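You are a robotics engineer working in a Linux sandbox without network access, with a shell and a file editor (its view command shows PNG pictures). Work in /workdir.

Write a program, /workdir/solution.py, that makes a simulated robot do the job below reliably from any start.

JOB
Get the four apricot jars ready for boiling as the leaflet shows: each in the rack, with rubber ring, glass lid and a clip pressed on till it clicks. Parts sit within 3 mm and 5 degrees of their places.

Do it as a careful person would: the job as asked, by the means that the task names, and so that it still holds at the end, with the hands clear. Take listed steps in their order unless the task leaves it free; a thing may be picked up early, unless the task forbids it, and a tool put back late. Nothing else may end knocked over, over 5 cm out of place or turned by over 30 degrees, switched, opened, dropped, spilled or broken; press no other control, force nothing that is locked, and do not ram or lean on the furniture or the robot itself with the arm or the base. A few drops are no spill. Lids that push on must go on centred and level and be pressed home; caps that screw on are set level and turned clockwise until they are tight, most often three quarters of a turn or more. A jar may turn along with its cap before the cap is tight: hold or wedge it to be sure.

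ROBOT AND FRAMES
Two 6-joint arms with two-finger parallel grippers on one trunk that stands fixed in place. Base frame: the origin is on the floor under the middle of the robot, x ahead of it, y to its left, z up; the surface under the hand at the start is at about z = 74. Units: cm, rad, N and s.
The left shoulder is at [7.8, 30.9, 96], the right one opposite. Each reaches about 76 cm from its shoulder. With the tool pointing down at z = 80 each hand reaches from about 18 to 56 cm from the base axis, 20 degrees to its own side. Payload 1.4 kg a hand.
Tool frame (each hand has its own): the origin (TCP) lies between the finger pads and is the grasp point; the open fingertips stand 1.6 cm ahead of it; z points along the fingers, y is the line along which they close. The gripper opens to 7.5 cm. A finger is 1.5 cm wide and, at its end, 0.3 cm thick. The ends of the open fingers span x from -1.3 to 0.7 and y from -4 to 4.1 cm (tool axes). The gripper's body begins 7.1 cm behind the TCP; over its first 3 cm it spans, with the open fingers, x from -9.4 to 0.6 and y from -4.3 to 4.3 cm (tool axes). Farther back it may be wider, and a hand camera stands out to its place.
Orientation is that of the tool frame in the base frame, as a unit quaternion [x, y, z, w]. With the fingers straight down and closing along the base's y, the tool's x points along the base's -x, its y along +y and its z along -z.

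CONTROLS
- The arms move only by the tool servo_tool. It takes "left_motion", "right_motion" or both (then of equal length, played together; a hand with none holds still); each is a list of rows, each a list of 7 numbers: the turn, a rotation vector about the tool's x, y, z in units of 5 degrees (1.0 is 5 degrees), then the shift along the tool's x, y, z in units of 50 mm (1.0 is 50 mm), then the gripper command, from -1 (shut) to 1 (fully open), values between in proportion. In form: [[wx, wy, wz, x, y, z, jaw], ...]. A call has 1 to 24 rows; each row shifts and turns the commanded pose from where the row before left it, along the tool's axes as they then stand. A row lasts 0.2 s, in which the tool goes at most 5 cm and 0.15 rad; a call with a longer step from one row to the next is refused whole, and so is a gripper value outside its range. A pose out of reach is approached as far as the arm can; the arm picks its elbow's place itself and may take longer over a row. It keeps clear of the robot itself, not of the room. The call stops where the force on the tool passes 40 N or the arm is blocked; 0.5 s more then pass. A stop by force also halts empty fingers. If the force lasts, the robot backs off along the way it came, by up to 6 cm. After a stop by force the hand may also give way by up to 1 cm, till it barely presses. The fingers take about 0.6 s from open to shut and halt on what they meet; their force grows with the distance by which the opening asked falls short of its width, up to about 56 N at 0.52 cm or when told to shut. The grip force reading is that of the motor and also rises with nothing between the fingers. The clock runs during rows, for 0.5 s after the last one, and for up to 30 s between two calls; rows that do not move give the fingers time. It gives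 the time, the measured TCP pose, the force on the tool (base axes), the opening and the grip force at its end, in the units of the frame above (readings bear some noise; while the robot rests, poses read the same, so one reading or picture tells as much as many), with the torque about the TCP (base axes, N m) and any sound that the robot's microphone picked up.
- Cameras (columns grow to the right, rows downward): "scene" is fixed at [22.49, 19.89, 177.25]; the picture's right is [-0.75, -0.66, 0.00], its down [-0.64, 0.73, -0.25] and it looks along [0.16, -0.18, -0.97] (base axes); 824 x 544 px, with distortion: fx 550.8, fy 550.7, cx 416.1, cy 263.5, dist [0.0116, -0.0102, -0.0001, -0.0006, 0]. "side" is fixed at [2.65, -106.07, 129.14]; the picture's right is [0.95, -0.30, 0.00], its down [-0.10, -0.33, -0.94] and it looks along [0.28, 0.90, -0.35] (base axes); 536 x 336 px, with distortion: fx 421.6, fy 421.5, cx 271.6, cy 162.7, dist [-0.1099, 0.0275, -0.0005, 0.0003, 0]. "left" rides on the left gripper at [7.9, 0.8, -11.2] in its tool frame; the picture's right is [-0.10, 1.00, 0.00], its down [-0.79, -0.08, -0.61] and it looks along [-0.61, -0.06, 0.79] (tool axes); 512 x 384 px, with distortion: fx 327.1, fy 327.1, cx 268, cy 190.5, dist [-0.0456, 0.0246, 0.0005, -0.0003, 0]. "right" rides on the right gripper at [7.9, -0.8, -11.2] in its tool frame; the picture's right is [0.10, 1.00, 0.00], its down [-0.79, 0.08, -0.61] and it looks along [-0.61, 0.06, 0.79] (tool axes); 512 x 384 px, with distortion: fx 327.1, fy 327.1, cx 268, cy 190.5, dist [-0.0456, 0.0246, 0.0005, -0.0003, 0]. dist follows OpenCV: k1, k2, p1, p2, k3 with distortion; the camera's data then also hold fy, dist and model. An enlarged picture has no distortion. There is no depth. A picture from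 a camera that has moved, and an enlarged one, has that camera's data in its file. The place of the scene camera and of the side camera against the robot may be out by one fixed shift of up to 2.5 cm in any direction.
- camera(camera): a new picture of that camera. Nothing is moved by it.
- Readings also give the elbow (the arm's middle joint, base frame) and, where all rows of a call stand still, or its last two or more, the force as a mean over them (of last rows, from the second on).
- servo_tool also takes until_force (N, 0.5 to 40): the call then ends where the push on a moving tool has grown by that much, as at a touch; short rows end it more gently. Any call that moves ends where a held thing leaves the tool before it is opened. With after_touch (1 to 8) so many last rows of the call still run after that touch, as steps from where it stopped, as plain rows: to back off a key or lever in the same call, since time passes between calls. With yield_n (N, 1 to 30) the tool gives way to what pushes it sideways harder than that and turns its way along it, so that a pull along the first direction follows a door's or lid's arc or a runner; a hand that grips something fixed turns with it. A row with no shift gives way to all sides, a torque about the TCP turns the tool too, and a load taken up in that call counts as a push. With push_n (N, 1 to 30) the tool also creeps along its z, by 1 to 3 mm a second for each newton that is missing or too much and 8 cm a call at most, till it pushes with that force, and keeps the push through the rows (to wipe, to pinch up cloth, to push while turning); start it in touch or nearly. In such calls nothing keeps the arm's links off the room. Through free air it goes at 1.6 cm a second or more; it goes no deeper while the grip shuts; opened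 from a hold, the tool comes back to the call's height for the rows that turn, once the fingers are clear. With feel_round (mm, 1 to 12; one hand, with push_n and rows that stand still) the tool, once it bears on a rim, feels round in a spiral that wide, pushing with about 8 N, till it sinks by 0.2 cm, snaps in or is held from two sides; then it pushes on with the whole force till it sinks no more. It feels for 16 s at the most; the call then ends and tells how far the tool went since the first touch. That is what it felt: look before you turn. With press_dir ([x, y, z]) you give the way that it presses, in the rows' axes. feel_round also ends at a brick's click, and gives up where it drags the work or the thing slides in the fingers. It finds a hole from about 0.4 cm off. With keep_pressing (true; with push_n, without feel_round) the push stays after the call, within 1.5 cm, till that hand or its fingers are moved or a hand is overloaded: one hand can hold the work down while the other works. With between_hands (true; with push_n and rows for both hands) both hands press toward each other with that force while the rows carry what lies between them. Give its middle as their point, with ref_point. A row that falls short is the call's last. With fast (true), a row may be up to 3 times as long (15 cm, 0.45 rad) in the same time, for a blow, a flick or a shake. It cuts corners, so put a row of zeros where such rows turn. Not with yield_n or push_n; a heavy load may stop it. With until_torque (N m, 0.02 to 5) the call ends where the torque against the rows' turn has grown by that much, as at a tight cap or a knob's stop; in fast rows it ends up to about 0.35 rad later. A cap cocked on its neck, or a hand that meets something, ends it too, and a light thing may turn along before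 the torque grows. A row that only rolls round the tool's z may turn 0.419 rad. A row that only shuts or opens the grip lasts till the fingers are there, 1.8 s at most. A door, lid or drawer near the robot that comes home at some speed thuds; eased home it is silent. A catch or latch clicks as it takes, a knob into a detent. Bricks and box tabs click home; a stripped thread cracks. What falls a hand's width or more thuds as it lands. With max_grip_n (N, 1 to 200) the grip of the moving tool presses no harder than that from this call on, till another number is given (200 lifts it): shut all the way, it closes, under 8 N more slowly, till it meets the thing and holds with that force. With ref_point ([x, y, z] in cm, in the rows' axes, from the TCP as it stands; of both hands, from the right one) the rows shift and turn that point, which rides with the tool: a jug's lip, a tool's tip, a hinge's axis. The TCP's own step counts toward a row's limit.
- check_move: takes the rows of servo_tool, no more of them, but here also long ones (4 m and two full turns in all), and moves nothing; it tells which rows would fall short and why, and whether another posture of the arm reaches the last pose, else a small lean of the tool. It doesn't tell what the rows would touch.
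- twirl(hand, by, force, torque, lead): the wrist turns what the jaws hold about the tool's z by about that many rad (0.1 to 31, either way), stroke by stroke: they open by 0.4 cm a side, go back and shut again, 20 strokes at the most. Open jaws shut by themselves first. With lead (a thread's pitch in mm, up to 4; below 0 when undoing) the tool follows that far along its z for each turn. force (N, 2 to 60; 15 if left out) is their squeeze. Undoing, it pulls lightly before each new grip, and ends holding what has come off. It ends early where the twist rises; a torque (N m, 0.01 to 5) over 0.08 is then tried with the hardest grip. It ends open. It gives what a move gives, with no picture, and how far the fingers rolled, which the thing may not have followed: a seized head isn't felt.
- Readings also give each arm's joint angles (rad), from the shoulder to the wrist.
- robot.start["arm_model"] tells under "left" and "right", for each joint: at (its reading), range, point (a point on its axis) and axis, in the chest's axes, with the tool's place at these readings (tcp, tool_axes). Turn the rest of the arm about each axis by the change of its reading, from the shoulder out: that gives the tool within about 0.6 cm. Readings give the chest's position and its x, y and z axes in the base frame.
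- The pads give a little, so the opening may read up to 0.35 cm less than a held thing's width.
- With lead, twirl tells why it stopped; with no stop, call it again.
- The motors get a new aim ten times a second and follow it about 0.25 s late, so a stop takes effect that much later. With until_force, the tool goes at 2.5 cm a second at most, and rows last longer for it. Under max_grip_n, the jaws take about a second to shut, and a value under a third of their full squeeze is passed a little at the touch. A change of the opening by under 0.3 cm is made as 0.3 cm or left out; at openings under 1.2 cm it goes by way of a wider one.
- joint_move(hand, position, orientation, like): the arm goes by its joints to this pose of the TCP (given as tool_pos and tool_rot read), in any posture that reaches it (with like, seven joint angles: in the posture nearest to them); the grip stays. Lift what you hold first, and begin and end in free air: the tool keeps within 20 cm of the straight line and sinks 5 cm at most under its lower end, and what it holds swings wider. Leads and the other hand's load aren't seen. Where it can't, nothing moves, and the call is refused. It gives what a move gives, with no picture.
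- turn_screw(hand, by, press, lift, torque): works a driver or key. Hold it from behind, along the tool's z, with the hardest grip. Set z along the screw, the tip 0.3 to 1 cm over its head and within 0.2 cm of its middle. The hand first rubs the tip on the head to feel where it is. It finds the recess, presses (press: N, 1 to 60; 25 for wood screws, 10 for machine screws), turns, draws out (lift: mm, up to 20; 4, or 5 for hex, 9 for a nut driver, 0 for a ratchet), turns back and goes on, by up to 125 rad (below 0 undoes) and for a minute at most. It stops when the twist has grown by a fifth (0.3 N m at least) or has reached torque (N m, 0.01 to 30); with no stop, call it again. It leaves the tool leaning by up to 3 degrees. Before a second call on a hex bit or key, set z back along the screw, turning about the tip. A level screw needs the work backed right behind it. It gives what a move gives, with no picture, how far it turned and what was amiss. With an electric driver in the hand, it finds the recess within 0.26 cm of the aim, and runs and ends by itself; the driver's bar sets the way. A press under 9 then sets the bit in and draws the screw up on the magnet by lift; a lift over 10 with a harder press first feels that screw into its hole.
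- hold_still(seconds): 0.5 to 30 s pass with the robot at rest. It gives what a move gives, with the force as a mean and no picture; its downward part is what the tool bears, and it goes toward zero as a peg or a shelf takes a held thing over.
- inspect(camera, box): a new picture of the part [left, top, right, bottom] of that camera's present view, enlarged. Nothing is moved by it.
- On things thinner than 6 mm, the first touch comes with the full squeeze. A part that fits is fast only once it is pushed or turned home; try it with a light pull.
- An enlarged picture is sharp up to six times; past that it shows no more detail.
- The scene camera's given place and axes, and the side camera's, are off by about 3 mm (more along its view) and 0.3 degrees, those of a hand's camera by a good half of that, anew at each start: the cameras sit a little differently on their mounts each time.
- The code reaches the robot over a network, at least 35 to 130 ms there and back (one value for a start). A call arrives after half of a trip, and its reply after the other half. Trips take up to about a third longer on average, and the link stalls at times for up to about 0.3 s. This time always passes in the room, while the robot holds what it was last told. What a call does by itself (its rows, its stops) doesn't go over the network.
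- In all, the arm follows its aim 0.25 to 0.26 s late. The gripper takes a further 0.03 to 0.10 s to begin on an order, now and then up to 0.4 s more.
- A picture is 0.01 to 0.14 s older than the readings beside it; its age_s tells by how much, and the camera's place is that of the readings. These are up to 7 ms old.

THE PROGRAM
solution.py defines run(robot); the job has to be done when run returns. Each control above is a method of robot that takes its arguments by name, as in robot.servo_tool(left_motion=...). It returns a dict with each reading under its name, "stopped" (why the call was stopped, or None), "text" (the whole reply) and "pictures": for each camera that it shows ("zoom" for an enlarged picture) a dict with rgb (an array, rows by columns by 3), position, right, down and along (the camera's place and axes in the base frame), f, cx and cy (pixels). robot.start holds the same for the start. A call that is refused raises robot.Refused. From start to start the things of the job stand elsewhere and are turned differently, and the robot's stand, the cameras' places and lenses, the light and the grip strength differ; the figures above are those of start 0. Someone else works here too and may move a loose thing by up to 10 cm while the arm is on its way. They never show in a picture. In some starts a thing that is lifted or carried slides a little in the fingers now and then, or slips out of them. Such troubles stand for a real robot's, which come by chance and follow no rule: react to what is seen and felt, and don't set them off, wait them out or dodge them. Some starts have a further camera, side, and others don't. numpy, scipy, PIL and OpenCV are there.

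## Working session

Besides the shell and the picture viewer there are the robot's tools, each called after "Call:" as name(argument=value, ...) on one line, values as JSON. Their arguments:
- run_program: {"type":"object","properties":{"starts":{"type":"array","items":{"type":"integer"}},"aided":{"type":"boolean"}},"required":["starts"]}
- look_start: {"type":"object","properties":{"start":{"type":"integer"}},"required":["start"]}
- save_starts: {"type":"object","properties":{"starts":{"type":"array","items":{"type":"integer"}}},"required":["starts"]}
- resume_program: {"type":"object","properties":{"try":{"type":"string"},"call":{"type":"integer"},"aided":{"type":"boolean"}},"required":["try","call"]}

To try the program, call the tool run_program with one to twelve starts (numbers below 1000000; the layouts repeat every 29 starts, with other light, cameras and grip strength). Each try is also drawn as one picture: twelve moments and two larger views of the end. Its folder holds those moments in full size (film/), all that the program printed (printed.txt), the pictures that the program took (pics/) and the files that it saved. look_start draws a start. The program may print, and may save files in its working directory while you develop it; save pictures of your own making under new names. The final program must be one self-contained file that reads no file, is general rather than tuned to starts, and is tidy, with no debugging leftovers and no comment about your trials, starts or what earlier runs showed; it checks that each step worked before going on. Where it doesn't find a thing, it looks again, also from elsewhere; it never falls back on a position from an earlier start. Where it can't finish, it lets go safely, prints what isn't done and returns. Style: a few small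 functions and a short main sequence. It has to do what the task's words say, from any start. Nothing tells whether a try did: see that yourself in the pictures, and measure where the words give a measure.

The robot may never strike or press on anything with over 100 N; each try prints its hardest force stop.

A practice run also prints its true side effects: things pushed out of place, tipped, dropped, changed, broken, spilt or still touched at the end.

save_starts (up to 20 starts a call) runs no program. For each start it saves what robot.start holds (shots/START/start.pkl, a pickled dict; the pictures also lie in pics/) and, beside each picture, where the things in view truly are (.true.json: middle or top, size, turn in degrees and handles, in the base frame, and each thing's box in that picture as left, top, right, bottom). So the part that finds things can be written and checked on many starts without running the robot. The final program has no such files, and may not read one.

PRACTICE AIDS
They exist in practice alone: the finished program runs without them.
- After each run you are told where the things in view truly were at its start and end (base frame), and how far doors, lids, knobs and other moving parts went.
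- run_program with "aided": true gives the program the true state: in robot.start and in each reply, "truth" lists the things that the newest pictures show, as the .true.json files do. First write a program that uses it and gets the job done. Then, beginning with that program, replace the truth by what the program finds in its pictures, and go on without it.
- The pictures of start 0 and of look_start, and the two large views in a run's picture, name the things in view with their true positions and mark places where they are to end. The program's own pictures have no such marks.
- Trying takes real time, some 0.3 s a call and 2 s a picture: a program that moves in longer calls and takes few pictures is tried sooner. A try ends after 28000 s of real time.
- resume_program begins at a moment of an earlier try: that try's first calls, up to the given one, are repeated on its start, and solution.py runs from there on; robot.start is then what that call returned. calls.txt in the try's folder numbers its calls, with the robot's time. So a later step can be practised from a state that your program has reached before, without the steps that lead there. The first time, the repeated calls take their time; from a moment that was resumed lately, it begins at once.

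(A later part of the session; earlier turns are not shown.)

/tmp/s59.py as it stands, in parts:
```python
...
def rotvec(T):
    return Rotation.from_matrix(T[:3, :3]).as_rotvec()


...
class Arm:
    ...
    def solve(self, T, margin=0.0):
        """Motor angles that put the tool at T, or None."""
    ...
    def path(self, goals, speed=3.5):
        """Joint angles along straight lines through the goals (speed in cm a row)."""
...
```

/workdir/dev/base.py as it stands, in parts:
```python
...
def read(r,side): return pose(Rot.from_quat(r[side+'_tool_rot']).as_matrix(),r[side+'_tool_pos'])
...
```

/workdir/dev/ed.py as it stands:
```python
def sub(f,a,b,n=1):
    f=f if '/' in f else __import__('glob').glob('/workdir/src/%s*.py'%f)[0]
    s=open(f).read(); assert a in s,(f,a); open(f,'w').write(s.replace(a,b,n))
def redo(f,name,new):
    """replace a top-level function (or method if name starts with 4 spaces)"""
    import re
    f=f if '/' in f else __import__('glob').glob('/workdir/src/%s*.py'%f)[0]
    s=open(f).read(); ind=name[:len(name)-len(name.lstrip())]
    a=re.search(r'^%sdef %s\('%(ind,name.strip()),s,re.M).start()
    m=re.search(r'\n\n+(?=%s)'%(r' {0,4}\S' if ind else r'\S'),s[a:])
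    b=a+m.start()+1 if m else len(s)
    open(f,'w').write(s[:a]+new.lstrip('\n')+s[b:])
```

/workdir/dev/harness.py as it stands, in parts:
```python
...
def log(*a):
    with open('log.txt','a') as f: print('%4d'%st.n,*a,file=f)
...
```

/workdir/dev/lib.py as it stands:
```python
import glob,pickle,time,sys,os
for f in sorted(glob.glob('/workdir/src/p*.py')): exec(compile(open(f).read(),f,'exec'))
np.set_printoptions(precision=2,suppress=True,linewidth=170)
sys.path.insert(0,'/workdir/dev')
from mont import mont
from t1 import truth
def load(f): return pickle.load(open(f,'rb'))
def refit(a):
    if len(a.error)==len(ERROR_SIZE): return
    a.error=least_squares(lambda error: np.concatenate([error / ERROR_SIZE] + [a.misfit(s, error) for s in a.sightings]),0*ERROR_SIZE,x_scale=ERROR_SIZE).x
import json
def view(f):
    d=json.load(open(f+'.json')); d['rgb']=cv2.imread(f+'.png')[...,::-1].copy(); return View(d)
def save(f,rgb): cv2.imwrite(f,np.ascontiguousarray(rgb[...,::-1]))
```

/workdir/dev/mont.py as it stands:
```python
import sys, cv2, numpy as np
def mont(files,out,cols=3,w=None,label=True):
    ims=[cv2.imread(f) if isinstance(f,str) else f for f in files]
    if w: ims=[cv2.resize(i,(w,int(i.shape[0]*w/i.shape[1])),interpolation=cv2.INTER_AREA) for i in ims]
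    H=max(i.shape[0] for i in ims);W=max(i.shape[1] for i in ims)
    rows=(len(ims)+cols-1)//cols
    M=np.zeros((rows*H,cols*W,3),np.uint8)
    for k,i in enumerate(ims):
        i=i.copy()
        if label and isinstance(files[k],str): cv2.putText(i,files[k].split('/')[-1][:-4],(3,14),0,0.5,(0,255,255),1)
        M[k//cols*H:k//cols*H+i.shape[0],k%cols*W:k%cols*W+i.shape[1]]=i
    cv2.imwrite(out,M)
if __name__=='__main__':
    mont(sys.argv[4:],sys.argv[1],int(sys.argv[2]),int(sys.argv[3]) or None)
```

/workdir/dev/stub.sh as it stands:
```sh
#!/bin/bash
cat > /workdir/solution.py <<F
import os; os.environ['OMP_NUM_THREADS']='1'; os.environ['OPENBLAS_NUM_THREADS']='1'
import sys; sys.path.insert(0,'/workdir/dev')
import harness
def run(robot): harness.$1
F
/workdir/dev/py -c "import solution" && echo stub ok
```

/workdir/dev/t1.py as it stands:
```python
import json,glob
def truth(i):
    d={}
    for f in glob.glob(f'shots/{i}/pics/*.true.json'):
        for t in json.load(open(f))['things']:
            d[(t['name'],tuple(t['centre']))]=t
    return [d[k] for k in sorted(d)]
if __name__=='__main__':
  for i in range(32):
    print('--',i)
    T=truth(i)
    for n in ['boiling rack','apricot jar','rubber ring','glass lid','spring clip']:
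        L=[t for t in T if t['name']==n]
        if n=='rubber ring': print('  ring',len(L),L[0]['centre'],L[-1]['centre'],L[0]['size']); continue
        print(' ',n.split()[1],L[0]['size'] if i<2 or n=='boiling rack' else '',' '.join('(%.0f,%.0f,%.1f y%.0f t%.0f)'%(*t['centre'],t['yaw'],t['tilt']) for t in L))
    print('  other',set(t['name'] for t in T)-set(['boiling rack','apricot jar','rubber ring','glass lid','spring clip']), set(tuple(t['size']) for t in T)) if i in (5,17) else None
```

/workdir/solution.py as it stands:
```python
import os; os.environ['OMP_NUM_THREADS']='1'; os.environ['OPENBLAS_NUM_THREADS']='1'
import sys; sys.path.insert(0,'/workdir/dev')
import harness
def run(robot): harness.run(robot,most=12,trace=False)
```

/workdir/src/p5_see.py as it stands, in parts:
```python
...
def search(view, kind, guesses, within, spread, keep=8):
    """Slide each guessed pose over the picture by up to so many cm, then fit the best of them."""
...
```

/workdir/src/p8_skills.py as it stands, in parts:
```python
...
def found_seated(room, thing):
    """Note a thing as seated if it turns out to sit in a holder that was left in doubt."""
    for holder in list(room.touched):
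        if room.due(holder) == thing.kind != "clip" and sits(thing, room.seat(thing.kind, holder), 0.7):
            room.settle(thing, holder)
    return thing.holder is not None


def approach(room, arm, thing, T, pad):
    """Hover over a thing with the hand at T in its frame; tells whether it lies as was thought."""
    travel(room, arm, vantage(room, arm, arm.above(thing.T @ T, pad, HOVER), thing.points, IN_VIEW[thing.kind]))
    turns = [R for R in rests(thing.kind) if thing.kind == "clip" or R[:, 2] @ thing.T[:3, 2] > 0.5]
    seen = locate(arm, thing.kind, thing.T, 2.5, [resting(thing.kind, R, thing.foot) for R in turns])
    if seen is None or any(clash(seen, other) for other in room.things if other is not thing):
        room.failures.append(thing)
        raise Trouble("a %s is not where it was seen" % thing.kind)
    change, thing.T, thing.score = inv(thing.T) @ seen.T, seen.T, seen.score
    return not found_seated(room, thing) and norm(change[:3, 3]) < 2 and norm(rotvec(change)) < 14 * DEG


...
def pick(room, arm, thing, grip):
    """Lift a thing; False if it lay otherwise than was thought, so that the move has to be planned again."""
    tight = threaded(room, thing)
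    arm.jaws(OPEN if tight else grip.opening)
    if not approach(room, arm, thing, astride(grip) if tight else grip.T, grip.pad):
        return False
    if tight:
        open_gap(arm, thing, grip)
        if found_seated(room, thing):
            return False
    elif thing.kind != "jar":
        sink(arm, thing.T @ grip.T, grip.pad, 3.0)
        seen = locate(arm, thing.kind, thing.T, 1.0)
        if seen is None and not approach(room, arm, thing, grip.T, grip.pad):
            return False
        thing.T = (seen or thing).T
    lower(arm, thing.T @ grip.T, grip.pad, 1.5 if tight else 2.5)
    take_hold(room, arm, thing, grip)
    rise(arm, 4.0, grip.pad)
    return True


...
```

```bash
cd /workdir && grep -h "DONE jar" runs/05[0-9]*/log.txt runs/06*/log.txt | sed 's/.*\[//; s/\].*//' | dev/py -c "
import sys,numpy as np
A=np.array([[float(x) for x in l.split()] for l in sys.stdin]); d=np.hypot(A[:,0],A[:,1]); print(len(A),A.mean(0),A.std(0)); print(np.sort(d).round(2))"; grep -v "     f " runs/062_start1005/log.txt | awk '$1>=470 && $1<=720' | cut -c1-175; ls runs/062_start1005/
```

```text
84 [ 0.00107143 -0.02857143  0.        ] [0.08712358 0.08253632 0.        ]
[0.01 0.01 0.01 0.04 0.04 0.04 0.05 0.06 0.06 0.06 0.07 0.07 0.07 0.07
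 0.07 0.07 0.07 0.07 0.08 0.08 0.08 0.08 0.08 0.08 0.08 0.08 0.08 0.09
 0.09 0.09 0.09 0.09 0.09 0.09 0.1  0.11 0.11 0.11 0.11 0.11 0.11 0.11
 0.11 0.11 0.11 0.11 0.11 0.11 0.12 0.12 0.12 0.12 0.12 0.12 0.12 0.13
 0.13 0.14 0.14 0.14 0.14 0.14 0.14 0.14 0.15 0.15 0.15 0.15 0.16 0.16
 0.16 0.16 0.17 0.17 0.17 0.17 0.18 0.18 0.19 0.2  0.22 0.22 0.23 0.26]
 472   lowered miss [-0.06 -0.01 -0.06] [ 0.   0.7 -0.2] F [-0.4, 1.7, 1.6]
 473   hold left 5.71 miss [-0.06 -0.   -0.06]
 476   load lid #0 s0.43 (0.43) w5.71 d [-0.06 -0.    0.03] r [-1.  1. -1.] tilt 4.4 err [ 0.16 -0.13 -0.03] T 5
 477   see true_seat  ring s0.68 d [0.21 0.1  0.04] r0 tilt 0.3 err [ 0.18 -0.07  0.09] T 0 
 477   seat d [0.21 0.1  0.04]
 482   lowered miss [ 0.05 -0.03  0.01] [-0.1  0.1 -0.2] F [-0.8, 0.1, 0.2]
 486   see install    lid  s0.47 d [-0.14  0.06  0.09] r1 tilt 0.8 err [-0.06 -0.01  0.13] T 0 
 486   DONE lid true off [0.1 0.  4.2] tilt 0 yaw 
 486 PLAN lid 3 left [65.2  0.2 75.4] tilt 11 yaw -14 lean 43 r8.4 to [50.  29.4 83.3] yaw -2 lean 54 t 663 cpu 38
 489   see approach   lid  s0.51 d [ 0.33 -0.13 -0.22] r4 tilt 13.7 err [ 0.58 -0.01 -0.11] T 13 
 493   see pick       lid  s0.39 d [ 0.74 -0.41  0.19] r1 tilt 13.2 err [ 1.32 -0.42  0.08] T 13 
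 493 TROUBLE/PRINT the left hand cannot reach [65.7 -0.  76.3]
 500 rack [54.86 24.31 74.9 ] 88.5 [-1.74 -0.99  0.  ]
 503   id clip True s0.23 [ 61.09 -10.48  75.86] tilt 173
 504   id clip True s0.27 [ 53.44 -16.22  74.78] tilt 82 err [ 0.39 -0.1  -0.11] 90
 505 SURVEY [('jar', 0, 0), ('ring', 0, 0), ('lid', 1, 0), ('clip', 4, 0)]
 506 PLAN lid 3 left [65.2  0.2 75.5] tilt 12 yaw -12 lean 43 r8.5 to [50.  29.4 83.3] yaw -2 lean 54 t 692 cpu 42
 510   see approach   lid  s0.51 d [ 0.28 -0.14 -0.17] r2 tilt 14.0 err [ 0.52 -0.02 -0.02] T 13 
 516   see pick       lid  s0.24 d [ 2.46 -2.25 -0.23] r6 tilt 19.6 err [-1.52  1.73  0.35] T 0 
 516 TROUBLE/PRINT the left hand cannot reach [67.4 -2.  76. ]
 523 rack [54.86 24.31 74.9 ] 88.5 [-1.74 -0.99  0.  ]
 526   id clip False s0.21 [ 61.07 -10.43  75.9 ] tilt 170
 527   id clip True s0.28 [ 53.44 -16.23  74.75] tilt 82 err [ 0.38 -0.11 -0.13] 90
 529   id clip False s0.23 [ 65.13 -11.65  75.57] tilt 93
 530   id clip False s0.23 [ 65.2  -11.74  74.69] tilt 94
 531   id clip False s0.23 [ 65.22 -11.8   74.73] tilt 92
 532   id clip True s0.23 [ 65.2  -11.74  74.75] tilt 94
 532 SURVEY [('jar', 0, 0), ('ring', 0, 0), ('lid', 1, 0), ('clip', 4, 0)]
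 533 PLAN none lid
 538   see approach   lid  s0.53 d [ 0.07 -0.14 -0.7 ] r8 tilt 1.3 err [0.31 0.08 0.05] T 0 
 548   lowered miss [-0.09 -0.09 -0.31] [ 0.4  0.9 -0.3] F [-1.3, -1.8, 1.0]
 551 PLAN lid 3 right [65.6 -5.5 74.8] tilt 1 yaw 15 lean 43 r6.7 to [38.   0.5 75.4] yaw 45 lean 42 t 772 cpu 51
 555   see approach   lid  s0.47 d [ 1.72  0.32 -0.16] r2 tilt 0.8 err [ 0.27  0.17 -0.11] T 0 
 555 TROUBLE/PRINT the right hand cannot reach [66.7 -5.4 75.5]
 562 rack [54.86 24.31 74.9 ] 88.5 [-1.74 -0.99  0.  ]
 565   id clip True s0.27 [ 53.44 -16.23  74.78] tilt 82 err [ 0.39 -0.11 -0.1 ] 90
 567   id clip True s0.23 [ 65.1  -11.81  74.72] tilt 92
 567 SURVEY [('jar', 0, 0), ('ring', 0, 0), ('lid', 1, 0), ('clip', 4, 0)]
 568 PLAN lid 3 right [67.3 -5.2 75.5] tilt 6 yaw 16 lean 48 r8.0 to [38.   0.5 75.4] yaw 45 lean 42 t 803 cpu 55
 572   see approach   lid  s0.45 d [-0.07 -0.04 -0.8 ] r6 tilt 0.5 err [ 0.18  0.14 -0.05] T 0 
 572 TROUBLE/PRINT the right hand cannot reach [66.6 -5.5 75.6]
 579 rack [54.86 24.31 74.9 ] 88.5 [-1.74 -0.99  0.  ]
 582   id clip True s0.28 [ 53.44 -16.23  74.75] tilt 82 err [ 0.39 -0.11 -0.14] 90
 584   id clip True s0.23 [ 65.1 -11.8  74.7] tilt 93
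 584 SURVEY [('jar', 0, 0), ('ring', 0, 0), ('lid', 1, 0), ('clip', 4, 0)]
 585 PLAN lid 3 right [67.3 -5.2 75.4] tilt 7 yaw 31 lean 49 r8.3 to [38.   0.5 75.4] yaw 15 lean 44 t 833 cpu 59
 589   see approach   lid  s0.43 d [-0.01 -0.   -0.76] r6 tilt 0.6 err [ 0.26  0.18 -0.04] T 0 
 589 TROUBLE/PRINT the right hand cannot reach [66.7 -5.6 75.6]
 596 rack [54.86 24.31 74.9 ] 88.5 [-1.74 -0.99  0.  ]
 599   id clip True s0.28 [ 53.44 -16.23  74.72] tilt 82 err [ 0.39 -0.12 -0.16] 90
 601   id clip True s0.23 [ 65.12 -11.81  74.73] tilt 93
 601 SURVEY [('jar', 0, 0), ('ring', 0, 0), ('lid', 1, 0), ('clip', 4, 0)]
 602 PLAN lid 3 right [67.3 -5.2 75.4] tilt 8 yaw 30 lean 46 r7.8 to [38.   0.5 75.4] yaw 15 lean 44 t 863 cpu 64
 606   see approach   lid  s0.44 d [-0.04 -0.01 -0.77] r8 tilt 0.5 err [ 0.23  0.13 -0.06] T 0 
 606 TROUBLE/PRINT the right hand cannot reach [66.7 -5.6 75.5]
 613 rack [54.86 24.31 74.9 ] 88.5 [-1.74 -0.99  0.  ]
 616   id clip True s0.28 [ 53.44 -16.22  74.78] tilt 82 err [ 0.39 -0.11 -0.1 ] 90
 618   id clip True s0.23 [ 65.09 -11.81  74.69] tilt 92
 618 SURVEY [('jar', 0, 0), ('ring', 0, 0), ('lid', 1, 0), ('clip', 4, 0)]
 619 PLAN lid 3 right [67.3 -5.2 75.4] tilt 8 yaw 30 lean 50 r8.0 to [38.   0.5 75.4] yaw 30 lean 47 t 894 cpu 69
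 623   see approach   lid  s0.43 d [ 0.05 -0.2  -0.75] r8 tilt 0.6 err [ 0.32 -0.06 -0.06] T 0 
 627   see pick       lid  s0.35 d [ 0.27  0.54 -0.03] r4 tilt 1.1 err [ 0.59  0.48 -0.09] T 0 
 627 TROUBLE/PRINT the right hand cannot reach [67.  -5.2 75.5]
 634 rack [54.86 24.31 74.9 ] 88.5 [-1.74 -0.99  0.  ]
 637   id clip True s0.28 [ 53.44 -16.22  74.8 ] tilt 82 err [ 0.39 -0.1  -0.08] 90
 639   id clip True s0.23 [ 65.09 -11.81  74.73] tilt 92
 639 SURVEY [('jar', 0, 0), ('ring', 0, 0), ('lid', 1, 0), ('clip', 4, 0)]
 640 PLAN lid 3 right [67.3 -5.2 75.5] tilt 6 yaw 16 lean 47 r8.1 to [38.   0.5 75.4] yaw -30 lean 42 t 930 cpu 74
 644   see approach   lid  s0.47 d [-0.03 -0.13 -0.78] r5 tilt 0.5 err [ 0.23  0.05 -0.04] T 0 
 644 TROUBLE/PRINT the right hand cannot reach [66.7 -5.5 75.6]
 651 rack [54.86 24.31 74.9 ] 88.5 [-1.74 -0.99  0.  ]
 654   id clip True s0.27 [ 53.44 -16.23  74.77] tilt 82 err [ 0.38 -0.11 -0.12] 90
 656   id clip True s0.24 [ 65.11 -11.79  74.71] tilt 93
 656 SURVEY [('jar', 0, 0), ('ring', 0, 0), ('lid', 1, 0), ('clip', 4, 0)]
 657 PLAN lid 3 right [67.3 -5.2 75.4] tilt 7 yaw 33 lean 49 r7.5 to [38.   0.5 75.4] yaw 45 lean 47 t 959 cpu 79
 661   see approach   lid  s0.45 d [-0.1  -0.09 -0.71] r7 tilt 0.3 err [0.15 0.05 0.  ] T 0 
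 668   see pick       lid  s0.34 d [0.42 0.31 0.22] r2 tilt 1.4 err [0.58 0.35 0.22] T 0 
 671   lowered miss [ 0.03 -0.02 -0.08] [ 1.   1.2 -0.4] F [-1.7, -0.1, 1.6]
 672   hold right 5.71 miss [ 0.11 -0.02  0.02]
 675   load lid #0 s0.32 (0.32) w5.71 d [0.27 0.05 0.13] r [-2.  1. -1.] tilt 0.7 err [ 0.41  0.09 -0.17] T 0
 683   lowered miss [ 0.   -0.01  0.  ] [-0.3  0.4  0.2] F [0.3, -0.5, -1.2]
 685 PLAN lid 3 left [38.   0.5 75.5] tilt 0 yaw -75 lean 20 r11.0 to [50.  29.4 83.3] yaw 58 lean 20 t 1003 cpu 81
 692   see approach   lid  s0.54 d [-0.28 -0.22 -0.1 ] r1 tilt 0.7 err [ 0.26 -0.13 -0.1 ] T 0 
 697   see pick       lid  s0.55 d [ 0.03 -0.03  0.01] r2 tilt 1.1 err [ 0.28 -0.16 -0.09] T 0 
 700   lowered miss [-0.03  0.01 -0.01] [-0.3  0.1 -0. ] F [-2.1, 2.1, 2.3]
 701   hold left 5.71 miss [-0.1   0.03 -0.04]
 705   load lid #0 s0.42 (0.42) w5.71 d [ 0.04 -0.02 -0.04] r [-1.  1. -2.] tilt 3.8 err [-0.02  0.03 -0.08] T 4
 706   see true_seat  ring s0.61 d [ 0.14 -0.05 -0.04] r1 tilt 0.1 err [-0.02 -0.01  0.01] T 0 
 706   seat d [ 0.14 -0.05 -0.04]
 710   lowered miss [-0.01 -0.02 -0.07] [ 0.  -1.1  0.3] F [-3.0, -0.1, 0.1]
 714   see install    lid  s0.44 d [-0.08  0.08  0.12] r1 tilt 0.4 err [0.   0.06 0.09] T 0 
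 714   DONE lid true off [0.  0.  4.2] tilt 0 yaw 
 714 PLAN clip 0 right [45.7 -5.7 75.5] tilt 93 yaw -4 lean 10 r4.7 t 1055 cpu 83
 718   see approach   clip s0.47 d [ 0.    0.03 -0.24] r7 tilt 89.3 err [ 0.42 -0.21 -0.33] T 90 
calls.txt
cp
dump
film
film.png
log.txt
ov
pics
printed.txt
solution.py
```

```bash
cd /workdir && cat > tmp/u4.py <<'E'
from lib import *
import re
for d in sorted(glob.glob('runs/062*')+glob.glob('runs/055*')+glob.glob('runs/054*')):
    lg=open(d+'/log.txt').read(); m=re.search(r'rack \[.*?\] (\S+)',lg)
    fs=sorted(glob.glob(d+'/dump/*.pkl'))
    if not m or not fs: continue
    yaw=float(m.group(1))*DEG; H=HOLDERS@rot(Z*yaw).T
    hist={h:[] for h in range(4)}; racks=[]
    for f in fs:
        tr=load(f)['truth']; rk=[t for t in tr if 'rack' in t['name']]
        if rk: racks.append(tuple(rk[0]['centre'][:2]))
        if not racks: continue
        for t in tr:
            if t['name'].endswith('jar') and abs(t['centre'][2]-79.1)<0.06:
                o=np.array(t['centre'])[:2]-racks[-1]-H[:,:2]; h=norm(o,axis=1).argmin()
                if norm(o[h])<1 and (not hist[h] or norm(hist[h][-1][1]-o[h])>0.01): hist[h].append((os.path.basename(f)[:-4],o[h]))
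    print(d,sorted(set(racks)))
    for h in hist: print('   ',h,' '.join('%s(%.2f %.2f)'%(n[:4]+n[-4:],*o) for n,o in hist[h]))
E
dev/py tmp/u4.py
```

```text
runs/054_start110 [(40.0, 19.0)]
    0 0088_jar(0.11 0.01) 0197ring(0.11 0.11) 0547clip(0.11 0.01)
    1 0139_jar(0.01 -0.11) 0416_lid(0.11 -0.01)
    2 0114_jar(0.09 -0.09) 0251ring(0.09 0.11) 0265ring(-0.01 0.01) 0393_lid(-0.01 0.11) 0610clip(-0.11 0.21)
    3 0163_jar(0.09 -0.11) 0336ring(0.09 0.09) 0450_lid(-0.01 0.09)
runs/054_start111 [(41.9, 14.5), (42.0, 14.5)]
    0 0158_jar(0.13 -0.12) 0178_jar(0.03 -0.12) 0669_lid(0.03 -0.22) 0963clip(0.03 -0.12) 1129clip(0.13 -0.12)
    1 0178_jar(-0.02 -0.13) 0251ring(-0.02 -0.03) 1066_lid(-0.22 -0.03) 1129clip(-0.12 -0.03)
    2 0105_jar(0.22 -0.07) 0178_jar(0.12 -0.07) 0774clip(0.02 0.03) 1129clip(0.12 0.03)
    3 0133_jar(0.07 0.02) 0178_jar(-0.03 0.02) 0251ring(-0.03 0.12) 1129clip(0.07 0.12)
runs/054_start44 [(51.8, 5.5)]
    0 0153_jar(0.07 0.03) 0446ring(0.07 0.13) 0969clip(0.07 0.03)
    1 0279_jar(0.03 0.03)
    2 0097_jar(-0.03 -0.03) 0319ring(-0.03 -0.13) 0785clip(-0.13 0.07)
    3 0126_jar(-0.07 -0.03) 0396ring(0.03 0.07) 0410ring(0.03 0.17) 0894clip(0.03 0.07)
runs/054_start61 [(54.9, 2.4), (54.9, 2.5)]
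    0 0100_jar(0.04 0.04) 0224ring(0.14 0.04) 0366_lid(0.04 0.14) 0584clip(0.14 -0.06) 0681clip(0.14 0.04) 0857clip(0.14 -0.06)
    1 0154_jar(-0.06 -0.04) 0298ring(-0.06 -0.14)
    2 0128_jar(-0.14 -0.06) 0268ring(0.06 0.04) 0857clip(0.16 0.04)
    3 0180_jar(0.06 0.06) 0489_lid(-0.14 0.06) 0857clip(-0.04 0.06) 0907clip(0.06 0.06)
runs/054_start97 [(57.5, 3.8)]
    0 0214_jar(-0.11 0.07) 0238_jar(-0.01 0.07) 0293_jar(-0.11 0.07) 0503ring(-0.01 0.07) 0578_lid(-0.11 0.17) 0825clip(-0.01 0.07)
    1 0361_jar(0.07 0.01) 0964clip(0.17 0.01) 0989clip(0.07 0.11)
    2 0293_jar(0.03 -0.11) 0464ring(0.03 -0.01) 0888clip(0.03 0.09)
    3 0387_jar(0.01 0.03) 0544ring(0.11 0.03) 0697_lid(0.01 0.03)
runs/055_start110 [(40.0, 19.0)]
    0 0088_jar(0.01 0.01) 0217ring(0.11 0.01)
    1 0139_jar(-0.09 -0.11) 0251ring(0.01 -0.11) 0418_lid(-0.09 -0.11) 0656clip(0.01 0.09)
    2 0118_jar(-0.01 -0.09) 0251ring(0.09 0.11) 0599clip(-0.01 0.11)
    3 0163_jar(-0.01 -0.11) 0332ring(-0.01 -0.01) 0448_lid(-0.11 -0.01)
runs/055_start111 [(41.9, 14.5), (42.0, 14.5)]
    0 0153_jar(0.13 -0.22) 0213ring(0.03 -0.22) 0302ring(0.03 0.08) 0337ring(0.13 0.08) 0419_lid(0.03 -0.02) 0770clip(0.13 -0.02)
    1 0179_jar(0.08 -0.13) 0213ring(-0.02 -0.13) 0337ring(-0.02 0.07)
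    2 0100_jar(0.12 -0.07) 0213ring(0.12 0.03) 0225ring(0.02 0.03) 0360_lid(0.12 0.03)
    3 0125_jar(0.07 -0.08) 0213ring(-0.03 -0.08) 0263ring(0.07 0.12) 0665clip(0.07 0.02)
runs/055_start114 [(39.0, 13.3)]
    0 0258_jar(0.10 -0.03) 0743ring(-0.00 -0.03) 0987_lid(0.10 -0.03)
    1 0684_jar(-0.13 -0.10) 0856ring(0.07 0.00) 1307clip(0.07 -0.10)
    2 0283_jar(0.03 -0.20) 0781ring(0.13 -0.00) 1244clip(0.03 -0.00)
    3 0704_jar(0.10 0.03) 0897ring(0.10 -0.17) 0916ring(0.00 -0.07) 1108_lid(-0.10 -0.17)
runs/055_start119 [(54.9, 2.4), (54.9, 2.5), (55.0, 2.5)]
    0 0096_jar(-0.06 -0.16) 0209ring(0.14 0.04) 0373ring(0.04 0.04) 0401_lid(-0.06 0.04) 0611clip(-0.06 0.14) 0619clip(-0.06 0.04)
    1 0147_jar(-0.06 -0.04) 0209ring(-0.06 0.06) 0304ring(-0.06 -0.14) 0322ring(0.14 -0.14) 0373ring(0.04 -0.14)
    2 0122_jar(-0.14 -0.06) 0209ring(-0.14 0.04) 0260ring(0.16 0.04) 0373ring(0.06 0.04) 0726clip(0.06 -0.06)
    3 0171_jar(0.06 -0.14) 0209ring(0.06 -0.04) 0358ring(0.16 0.06) 0373ring(0.06 0.06) 0524_lid(-0.04 -0.04)
runs/055_start125 [(56.6, 10.4)]
    0 0148_jar(-0.13 0.06) 0362ring(-0.13 -0.04) 0377ring(0.07 0.06) 0551_lid(-0.03 0.06)
    1 0202_jar(0.06 -0.07) 0445ring(-0.04 -0.17) 0958clip(-0.04 -0.07)
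    2 0177_jar(-0.06 -0.03) 0412ring(-0.06 -0.13)
    3 0326_jar(0.03 -0.16) 0637_lid(-0.07 -0.06)
runs/062_start1005 [(56.6, 25.3)]
    0 0117_jar(-0.17 -0.07) 0258ring(0.03 -0.17) 0274ring(0.13 -0.07) 0778clip(0.03 -0.07)
    1 0162_jar(-0.07 -0.03) 0366ring(0.03 0.17) 0996clip(0.03 0.07)
    2 0141_jar(-0.03 -0.07) 0312ring(0.07 0.03) 0329ring(0.17 -0.07)
    3 0186_jar(0.07 -0.03)
runs/062_start1006 [(48.5, 13.1)]
    0 0151_jar(-0.08 -0.02) 0287ring(-0.08 -0.12)
    1 0176_jar(-0.02 -0.12) 0328ring(0.08 0.08)
    2 0099_jar(-0.08 -0.08) 0386_lid(-0.18 0.02) 0534clip(-0.08 0.02)
    3 0122_jar(0.08 -0.08) 0151_jar(-0.02 -0.08) 0613clip(0.08 -0.08)
runs/062_start1007 [(52.6, 20.6), (52.7, 20.6)]
    0 0095_jar(-0.09 0.01) 0214ring(0.01 0.11) 0229ring(0.01 0.01) 0303ring(0.11 0.01) 0358ring(0.11 0.11) 0387_lid(0.01 0.11) 0556clip(0.01 0.01)
    1 0145_jar(0.01 -0.01) 0214ring(-0.09 -0.01) 0303ring(0.01 0.19) 0320ring(0.11 0.09)
    2 0120_jar(0.09 0.01) 0214ring(-0.01 0.01)
    3 0178_jar(0.19 0.09) 0214ring(0.09 0.09) 0358ring(-0.01 0.19)
runs/062_start1008 [(40.9, 15.0)]
    0 0093_jar(-0.01 -0.22) 0327ring(-0.01 -0.12)
    1 0144_jar(0.08 -0.09) 0291ring(0.18 0.01) 0677clip(0.08 -0.09)
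    2 0116_jar(0.02 -0.11) 0239ring(0.12 0.09) 0253ring(0.12 -0.01) 0407_lid(0.02 -0.11)
    3 0169_jar(0.11 -0.08) 0327ring(0.11 0.02) 0347ring(-0.09 0.02)
runs/062_start1011 [(51.2, 8.3)]
    0 0089_jar(-0.06 0.10) 0222ring(-0.06 0.00)
    1 0138_jar(0.00 0.06) 0687clip(0.00 -0.04)
    2 0115_jar(-0.00 0.04) 0260ring(0.10 0.14) 0567clip(0.10 0.04)
    3 0187_jar(0.06 -0.10) 0327ring(0.16 -0.00)
```

```bash
cd /workdir && grep -v "     f " runs/062_start1007/log.txt | awk '$1>=655 && $1<=700' | cut -c1-175; echo; grep -v "     f " runs/062_start1007/log.txt | grep " id " | cut -c1-170; echo;  grep -v "     f " runs/062_start1011/log.txt | awk '$1>=555 && $1<=600 || $1>=136 && $1<=165' | cut -c1-175
```

```text
 658   slip True [-0.02  0.01 -0.52] [ 1.1  1.  -0.1] F [-0.9, 0.9, 0.8]
 660     bear 8 [-0.14  0.02 -0.11] [0.9, 0.0, 6.6]
 661     bear 8 [-0.14  0.1  -0.16] [-1.6, 0.1, 8.6]
 662     bear 8 [-0.14  0.01 -0.15] [-0.2, 0.1, 11.1]
 663     bear 8 [-0.12 -0.03 -0.17] [-2.4, 1.2, 9.8]
 664    SOUND heard: snap
 664     bear 8 [-0.1   0.12 -0.24] [-0.1, -0.9, 10.8]
 665     bear 5 [-0.04  0.04 -0.1 ] [-2.0, -0.6, 2.5]
 667 PLAN none clip
 667 TROUBLE/PRINT no clip can be taken
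 674 rack [52.86 21.66 74.9 ] 89.9 [0.15 1.05 0.  ]
 675 SURVEY [('jar', 0, 0), ('ring', 0, 0), ('lid', 0, 0), ('clip', 1, 0)]
 676 PLAN clip 3 right [ 67.3 -14.5  75.4] tilt 75 yaw 55 lean 44 r2.0 t 1008 cpu 50
 680   see approach   clip s0.54 d [ 0.13 -0.06 -0.04] r2 tilt 74.0 err [ 0.25 -0.06  0.  ] T 74 
 683   see pick       clip s0.60 d [ 0.04 -0.02 -0.02] r0 tilt 74.1 err [ 0.29 -0.08 -0.01] T 74 
 687   lowered miss [ 0.01 -0.05 -0.11] [-0.3 -0.3 -0. ] F [1.8, -0.3, 0.6]
 688   hold right 0.72 miss [ 0.02 -0.05 -0.11]
 690   load clip #1 s0.39 (0.28) w0.72 d [ 0.33 -0.22  0.53] r [-3. -0. -0.] tilt 94.8 err [ 0.31 -0.02 -0.02] T 96
 690   handover [33.27  5.13 99.33] yaw -13 lean 86 take lean 0.52
 693   load clip #0 s0.36 (0.36) w0.72 d [-0.   -0.13 -0.  ] r [3. 0. 1.] tilt 3.2 err [ 0.1  -0.03 -0.04] T 3
 697   see hand_over  clip s0.60 d [-0.16 -0.04  0.03] r2 tilt 4.5 err [ 0.15 -0.09 -0.11] T 3 
 700   see hand_over  clip s0.57 d [ 0.02 -0.16 -0.01] r1 tilt 4.2 err [ 0.26 -0.24 -0.12] T 3 

  22   id clip True s0.69 [ 67.18 -14.42  75.68] tilt 169 err [-0.36  0.41  1.04] 74

 138   see install    jar  s0.44 d [ 0.04 -0.04  0.01] r30 tilt 0.5 err [-0.01 -0.04  0.07] T 0 
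 138   DONE jar true off [ 0.    0.06 -0.  ] tilt 0 yaw 
 138 PLAN jar 3 left [61.3 26.  79. ] tilt 14 yaw 4 lean 23 r9.3 to [45.6 12.1 74.9] yaw -20 lean 37 t 230 cpu 19
 142   see approach   jar  s0.16 d [ 3.33  0.48 -0.01] r9 tilt 8.2 NONE
 142 TROUBLE/PRINT a jar is not where it was seen
 149 rack [50.12  6.72 74.9 ] 85.2 [-1.07 -1.58  0.  ]
 154   id jar False s0.13 [61.54 28.61 76.9 ] tilt 88
 163 SURVEY [('jar', 1, 0), ('ring', 4, 0), ('lid', 4, 0), ('clip', 4, 0)]
 164 PLAN jar 3 left [65.8 33.1 78.6] tilt 1 yaw 12 lean 32 r9.5 to [45.6 12.1 74.9] yaw -20 lean 32 t 257 cpu 26
 556     bear 8 [-0.18 -0.08 -0.15] [-1.7, -0.7, 7.8]
 557     bear 8 [-0.22 -0.13 -0.2 ] [-4.9, 1.5, 7.5]
 558     bear 8 [-0.22 -0.19 -0.23] [-3.8, 0.7, 9.5]
 559    SOUND heard: snap
 559     bear 8 [-0.18 -0.14 -0.28] [1.1, -0.8, 11.8]
 560     bear 5 [-0.03 -0.07 -0.01] [-2.3, 0.4, 2.3]
 562 PLAN clip 1 right [ 58.4 -27.3  75.3] tilt 97 yaw -28 lean 16 r6.3 to [ 38.  -21.7  75.6] yaw 84 lean 14 t 812 cpu 53
 567   see approach   clip s0.75 d [0.19 0.12 0.23] r1 tilt 97.4 err [-0.    0.05 -0.13] T 97 
 571   see pick       clip s0.78 d [ 0.12 -0.05 -0.01] r0 tilt 97.6 err [ 0.12  0.   -0.14] T 97 
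 574 TROUBLE/PRINT the right hand met something on its way down
 580 rack [50.12  6.72 74.9 ] 85.2 [-1.07 -1.58  0.  ]
 582 SURVEY [('jar', 0, 0), ('ring', 0, 0), ('lid', 0, 0), ('clip', 2, 0)]
 583 PLAN clip 1 right [ 58.5 -27.3  75.3] tilt 97 yaw -29 lean 16 r6.4 to [ 37.9 -21.7  75.6] yaw -256 lean 14 t 848 cpu 55
 586   see approach   clip s0.75 d [0.26 0.11 0.09] r1 tilt 97.4 err [ 0.12  0.04 -0.2 ] T 97 
 591   see pick       clip s0.77 d [ 0.09 -0.04  0.04] r0 tilt 97.8 err [ 0.21 -0.   -0.15] T 97 
 597   lowered miss [ 0.08 -0.01 -0.32] [0.1 0.4 0. ] F [0.8, -0.5, 1.9]
 598   hold right 6.64 miss [-0.61  0.02 -0.45]
```

```bash
cd /workdir && cat > tmp/e.py <<'E'
from ed import *
sub('p8','''    """Hover over a thing with the hand at T in its frame; tells whether it lies as was thought."""''','''    """Hover over a thing with the hand at T in its frame; tells whether it lies as was thought, and within reach."""''')
sub('p8','''    return not found_seated(room, thing) and norm(change[:3, 3]) < 2 and norm(rotvec(change)) < 14 * DEG''',
'''    unchanged = norm(change[:3, 3]) < 2 and norm(rotvec(change)) < 14 * DEG
    return not found_seated(room, thing) and unchanged and arm.solve(thing.T @ T, -0.04) is not None''')
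sub('p8','''        thing.T = (seen or thing).T
''','''        thing.T = (seen or thing).T
        if arm.solve(thing.T @ grip.T, -0.04) is None:
            return False
''')
E
dev/py tmp/e.py; dev/py dev/dry.py 19 | tail -3; dev/stub.sh 'run(robot,most=14,trace=False)'; cat > dev/sum.sh <<'E'
#!/bin/bash
for d in /workdir/runs/$1_*; do echo "== $(basename $d) snaps $(grep -c 'heard: snap' $d/log.txt)"; grep -E "TROUBLE|STOP|ASKEW|NUDGE|END|MISSED|slip False|SOUND|Traceback|Error" $d/log.txt | grep -v "heard: snap" | sed 's/TROUBLE.PRINT/!/; s/; the commanded.*//; s/ uphill.*//' | cut -c1-110; done
E
chmod +x dev/sum.sh
```

```text
-- 19 {'moves': 18, 'calls': 441, 'rows': 1910} 20s
stub ok
```

Call:
run_program(starts=[1012,1014,1015,1016,1017], aided=true)

```text
start 1012: the program ran to its end; ended at 1074 s after 714 calls; force stops 0; side effects: none; picture: runs/063_start1012/film.png
truly, at the start (base frame, cm): boiling rack middle [48.8, 18.7, 76.4], turned -88.0 degrees; apricot jar middle [28.3, 40.5, 79.0], turned -94.0 degrees; rubber ring middle [29.0, 50.3, 75.9], turned -94.0 degrees; glass lid middle [28.4, -0.2, 75.4], turned -89.0 degrees; apricot jar middle [36.1, 39.9, 79.0], turned -94.0 degrees; rubber ring middle [36.8, 49.7, 75.9], turned -94.0 degrees; glass lid middle [36.2, -0.1, 75.4], turned -89.0 degrees; apricot jar middle [43.9, 39.4, 79.0], turned -94.0 degrees; rubber ring middle [44.6, 49.1, 75.9], turned -94.0 degrees; glass lid middle [44.0, 0.0, 75.4], turned -89.0 degrees; apricot jar middle [55.1, 39.3, 79.0], turned -7.0 degrees; rubber ring middle [52.4, 48.6, 75.9], turned -94.0 degrees; glass lid middle [51.8, 0.1, 75.4], turned -89.0 degrees; spring clip middle [27.3, -17.4, 75.3], turned -103.0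 degrees; spring clip middle [56.9, -15.8, 75.4], turned 96.0 degrees; spring clip middle [46.9, -10.9, 75.6], turned 101.0 degrees
truly, at the end (base frame, cm): boiling rack middle [48.8, 18.7, 76.4], turned -88.0 degrees; apricot jar middle [43.8, 23.5, 79.1], turned 174.0 degrees; rubber ring middle [43.7, 23.5, 82.5], turned -168.0 degrees; glass lid middle [43.7, 23.6, 83.3], turned -32.0 degrees; apricot jar middle [44.2, 13.5, 79.1], turned -150.0 degrees; glass lid middle [54.2, 14.0, 83.3], turned -54.0 degrees; apricot jar middle [53.6, 24.0, 79.1], turned -110.0 degrees; rubber ring middle [53.6, 24.0, 82.5], turned -115.0 degrees; glass lid middle [53.5, 24.0, 83.3], turned -63.0 degrees; apricot jar middle [54.1, 14.0, 79.1], turned -32.0 degrees; rubber ring middle [54.2, 14.0, 82.5], turned -122.0 degrees; glass lid middle [44.1, 13.6, 83.3], turned -98.0 degrees; spring clip middle [53.6, 24.0, 83.2], turned -87.0 degrees; spring clip middle [43.8, 23.5, 83.2], turned -88.0 degrees; spring clip middle [44.2, 13.5, 83.2], turned -87.0 degrees; spring clip middle [54.1, 14.0, 83.2], turned -88.0 degrees

start 1014: the program ran to its end; ended at 1284 s after 818 calls; force stops 0; side effects: none; picture: runs/063_start1014/film.png
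truly, at the start (base frame, cm): boiling rack middle [44.2, 9.2, 76.4], turned -88.0 degrees; apricot jar middle [27.0, 30.4, 79.0], turned -94.0 degrees; rubber ring middle [27.7, 40.1, 75.9], turned -94.0 degrees; glass lid middle [25.6, -10.1, 75.4], turned -52.0 degrees; apricot jar middle [34.8, 29.8, 79.0], turned -94.0 degrees; rubber ring middle [35.5, 39.6, 75.9], turned -94.0 degrees; glass lid middle [36.6, -10.5, 75.4], turned -90.0 degrees; apricot jar middle [42.6, 29.2, 79.0], turned -94.0 degrees; rubber ring middle [43.3, 39.0, 75.9], turned -94.0 degrees; glass lid middle [44.4, -10.5, 75.4], turned -90.0 degrees; apricot jar middle [60.6, 31.8, 78.2], turned -177.0 degrees; rubber ring middle [51.1, 38.4, 75.9], turned -94.0 degrees; glass lid middle [54.4, -9.3, 75.4], turned 21.0 degrees; spring clip middle [41.9, -29.6, 74.8], turned -104.0 degrees; spring clip middle [35.1, -24.0, 75.6], turned 23.0 degrees; spring clip middle [25.8, -25.9, 75.3], turned -55.0 degrees
truly, at the end (base frame, cm): boiling rack middle [44.2, 9.2, 76.4], turned -88.0 degrees; apricot jar middle [39.1, 14.2, 79.1], turned -49.0 degrees; rubber ring middle [39.1, 14.1, 82.5], turned 175.0 degrees; glass lid middle [39.6, 4.1, 83.3], turned -9.0 degrees; apricot jar middle [49.4, 4.5, 79.1], turned -113.0 degrees; rubber ring middle [39.5, 4.1, 82.5], turned -148.0 degrees; glass lid middle [49.4, 4.5, 83.3], turned -73.0 degrees; apricot jar middle [39.5, 4.1, 79.1], turned -135.0 degrees; rubber ring middle [49.1, 14.4, 82.5], turned -123.0 degrees; glass lid middle [49.1, 14.5, 83.3], turned -58.0 degrees; apricot jar middle [49.1, 14.4, 79.1], turned 151.0 degrees; rubber ring middle [49.3, 4.5, 82.5], turned -132.0 degrees; glass lid middle [39.1, 14.1,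 83.3], turned -7.0 degrees; spring clip middle [49.4, 4.5, 83.2], turned -89.0 degrees; spring clip middle [39.1, 14.2, 83.2], turned -88.0 degrees; spring clip middle [39.5, 4.1, 83.2], turned -88.0 degrees

start 1015: the program ran to its end; ended at 1131 s after 757 calls; force stops 0; side effects: none; picture: runs/063_start1015/film.png
truly, at the start (base frame, cm): boiling rack middle [45.1, 9.7, 76.4], turned -94.0 degrees; apricot jar middle [28.8, 28.7, 79.0], turned -90.0 degrees; rubber ring middle [28.7, 38.5, 75.9], turned -90.0 degrees; glass lid middle [25.5, -6.9, 75.1], turned -57.0 degrees; apricot jar middle [36.6, 28.7, 79.0], turned -90.0 degrees; rubber ring middle [36.5, 38.5, 75.9], turned -90.0 degrees; glass lid middle [36.6, -10.5, 75.4], turned -90.0 degrees; apricot jar middle [44.6, 30.6, 79.0], turned 167.0 degrees; rubber ring middle [44.3, 38.5, 75.9], turned -90.0 degrees; glass lid middle [44.4, -10.5, 75.4], turned -90.0 degrees; apricot jar middle [60.2, 29.8, 76.8], turned -85.0 degrees; rubber ring middle [52.1, 38.5, 75.9], turned -90.0 degrees; glass lid middle [66.7, -13.1, 74.6], turned -11.0 degrees; spring clip middle [49.9, -28.2, 75.4], turned 46.0 degrees; spring clip middle [37.4, -24.8, 75.6], turned 56.0 degrees; spring clip middle [29.2, -21.0, 75.6], turned -46.0 degrees
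truly, at the end (base frame, cm): boiling rack middle [45.1, 9.7, 76.4], turned -94.0 degrees; apricot jar middle [39.9, 5.1, 79.1], turned -122.0 degrees; rubber ring middle [40.6, 15.1, 82.5], turned 161.0 degrees; glass lid middle [39.9, 5.1, 83.3], turned 3.0 degrees; apricot jar middle [50.5, 14.4, 79.1], turned -98.0 degrees; rubber ring middle [50.4, 14.4, 82.5], turned -126.0 degrees; glass lid middle [49.8, 4.4, 83.3], turned -79.0 degrees; apricot jar middle [49.7, 4.4, 79.1], turned 154.0 degrees; rubber ring middle [39.9, 5.1, 82.5], turned -141.0 degrees; glass lid middle [50.4, 14.4, 83.3], turned -71.0 degrees; apricot jar middle [40.5, 15.1, 79.1], turned -108.0 degrees; rubber ring middle [49.7, 4.4, 82.5], turned -117.0 degrees; glass lid middle [40.4, 15.1, 83.3], turned -27.0 degrees; spring clip middle [40.5, 15.1, 83.2], turned -94.0 degrees; spring clip middle [39.9, 5.1, 83.2], turned -94.0 degrees; spring clip middle [49.7, 4.4, 83.2], turned -95.0 degrees

start 1016: the program ran to its end; ended at 1075 s after 743 calls; force stops 0; side effects: none; picture: runs/063_start1016/film.png
truly, at the start (base frame, cm): boiling rack middle [48.2, 18.2, 76.4], turned -88.0 degrees; apricot jar middle [28.0, 39.1, 78.7], turned 109.0 degrees; rubber ring middle [33.8, 48.5, 75.9], turned -90.0 degrees; glass lid middle [31.2, 4.0, 75.1], turned 92.0 degrees; apricot jar middle [41.6, 38.7, 79.0], turned -90.0 degrees; rubber ring middle [41.6, 48.5, 75.9], turned -90.0 degrees; glass lid middle [41.5, -0.6, 75.4], turned -90.0 degrees; apricot jar middle [49.4, 38.7, 79.0], turned -90.0 degrees; rubber ring middle [49.4, 48.5, 75.9], turned -90.0 degrees; glass lid middle [49.3, -0.6, 75.4], turned -90.0 degrees; apricot jar middle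 [57.2, 38.7, 79.0], turned -90.0 degrees; rubber ring middle [57.2, 48.5, 75.9], turned -90.0 degrees; glass lid middle [58.6, -0.8, 75.4], turned -84.0 degrees; spring clip middle [38.7, -9.9, 75.6], turned -18.0 degrees; spring clip middle [40.9, -16.5, 75.3], turned 19.0 degrees; spring clip middle [63.0, -12.0, 75.3], turned 167.0 degrees
truly, at the end (base frame, cm): boiling rack middle [48.2, 18.2, 76.4], turned -88.0 degrees; apricot jar middle [43.1, 23.0, 79.1], turned 36.0 degrees; rubber ring middle [43.0, 23.0, 82.5], turned -109.0 degrees; glass lid middle [53.0, 23.4, 83.3], turned 129.0 degrees; apricot jar middle [53.5, 13.3, 79.1], turned -106.0 degrees; rubber ring middle [43.5, 12.9, 82.5], turned -135.0 degrees; glass lid middle [53.4, 13.3, 83.3], turned -69.0 degrees; apricot jar middle [43.5, 12.9, 79.1], turned -131.0 degrees; rubber ring middle [53.0, 23.5, 82.5], turned -117.0 degrees; glass lid middle [43.6, 12.9, 83.3], turned -133.0 degrees; apricot jar middle [53.1, 23.5, 79.1], turned -115.0 degrees; rubber ring middle [53.5, 13.3, 82.5], turned -111.0 degrees; glass lid middle [43.0, 23.1, 83.3], turned -89.0 degrees; spring clip middle [43.1, 23.0, 83.2], turned -88.0 degrees; spring clip middle [43.5, 12.9, 83.2], turned -88.0 degrees; spring clip middle [53.1, 23.5, 83.2], turned -88.0 degrees

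start 1017: the program ran to its end; ended at 1046 s after 727 calls; force stops 0; side effects: none; picture: runs/063_start1017/film.png
truly, at the start (base frame, cm): boiling rack middle [44.4, 8.3, 76.4], turned -89.0 degrees; apricot jar middle [28.4, 30.4, 79.0], turned -171.0 degrees; rubber ring middle [29.0, 38.3, 75.9], turned -90.0 degrees; glass lid middle [26.0, -14.1, 75.4], turned -160.0 degrees; apricot jar middle [36.8, 28.5, 79.0], turned -90.0 degrees; rubber ring middle [36.8, 38.3, 75.9], turned -90.0 degrees; glass lid middle [37.2, -11.6, 75.4], turned -88.0 degrees; apricot jar middle [44.6, 28.6, 79.0], turned -90.0 degrees; rubber ring middle [44.6, 38.4, 75.9], turned -90.0 degrees; glass lid middle [45.0, -11.3, 75.4], turned -88.0 degrees; apricot jar middle [58.7, 30.1, 78.6], turned 9.0 degrees; rubber ring middle [52.4, 38.4, 75.9], turned -90.0 degrees; glass lid middle [55.1, -12.7, 75.4], turned -170.0 degrees; spring clip middle [30.9, -27.8, 75.4], turned 69.0 degrees; spring clip middle [37.6, -21.9, 76.4], turned -88.0 degrees; spring clip middle [48.1, -27.5, 75.3], turned 164.0 degrees
truly, at the end (base frame, cm): boiling rack middle [44.4, 8.4, 76.4], turned -89.0 degrees; apricot jar middle [39.3, 13.4, 79.1], turned 100.0 degrees; rubber ring middle [39.4, 13.5, 82.5], turned 156.0 degrees; glass lid middle [49.4, 13.5, 83.3], turned -91.0 degrees; apricot jar middle [49.3, 13.4, 79.1], turned -109.0 degrees; rubber ring middle [49.4, 13.5, 82.5], turned -126.0 degrees; glass lid middle [49.6, 3.6, 83.3], turned -74.0 degrees; apricot jar middle [49.5, 3.5, 79.1], turned -112.0 degrees; rubber ring middle [49.5, 3.6, 82.5], turned -135.0 degrees; glass lid middle [39.5, 3.3, 83.3], turned -81.0 degrees; apricot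 jar middle [39.6, 3.3, 79.1], turned -22.0 degrees; rubber ring middle [39.6, 3.3, 82.5], turned -143.0 degrees; glass lid middle [39.2, 13.4, 83.3], turned -137.0 degrees; spring clip middle [39.3, 13.4, 83.2], turned -89.0 degrees; spring clip middle [49.5, 3.5, 83.2], turned -88.0 degrees; spring clip middle [49.3, 13.4, 83.2], turned -90.0 degrees
```

```bash
cd /workdir; dev/sum.sh 063; head -5 solution.py
```

```text
== 063_start1012 snaps 4
 618 ! a clip is not where it was seen
 714 ! All four jars are ready for boiling.
 714 END t 1074 cpu 62 wall 1330
== 063_start1014 snaps 4
 214   ASKEW ring
 214 NUDGE ring [50.94  4.7  83.08] tilt 9.2
 330 ! the left hand met something on its way down
 419 ! a lid is not where it was seen
 818 ! All four jars are ready for boiling.
 818 END t 1284 cpu 73 wall 1484
== 063_start1015 snaps 4
 187   ASKEW jar
 757 ! All four jars are ready for boiling.
 757 END t 1131 cpu 60 wall 1309
== 063_start1016 snaps 4
 244   ASKEW ring
 244 NUDGE ring [52.75 23.74 82.93] tilt 8.2
 743 ! All four jars are ready for boiling.
 743 END t 1075 cpu 58 wall 1268
== 063_start1017 snaps 4
 210   ASKEW ring
 210 NUDGE ring [49.25  2.49 83.08] tilt 11.6
 270   ASKEW ring
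 270 NUDGE ring [49.39 12.57 83.04] tilt 10.0
 288 NUDGE ring [49.2  12.26 83.03] tilt 8.3
 372   ASKEW ring
 372 NUDGE ring [39.23 12.36 83.03] tilt 10.7
 727 ! All four jars are ready for boiling.
 727 END t 1046 cpu 56 wall 1215
import os; os.environ['OMP_NUM_THREADS']='1'; os.environ['OPENBLAS_NUM_THREADS']='1'
import sys; sys.path.insert(0,'/workdir/dev')
import harness
def run(robot): harness.run(robot,most=14,trace=False)
```

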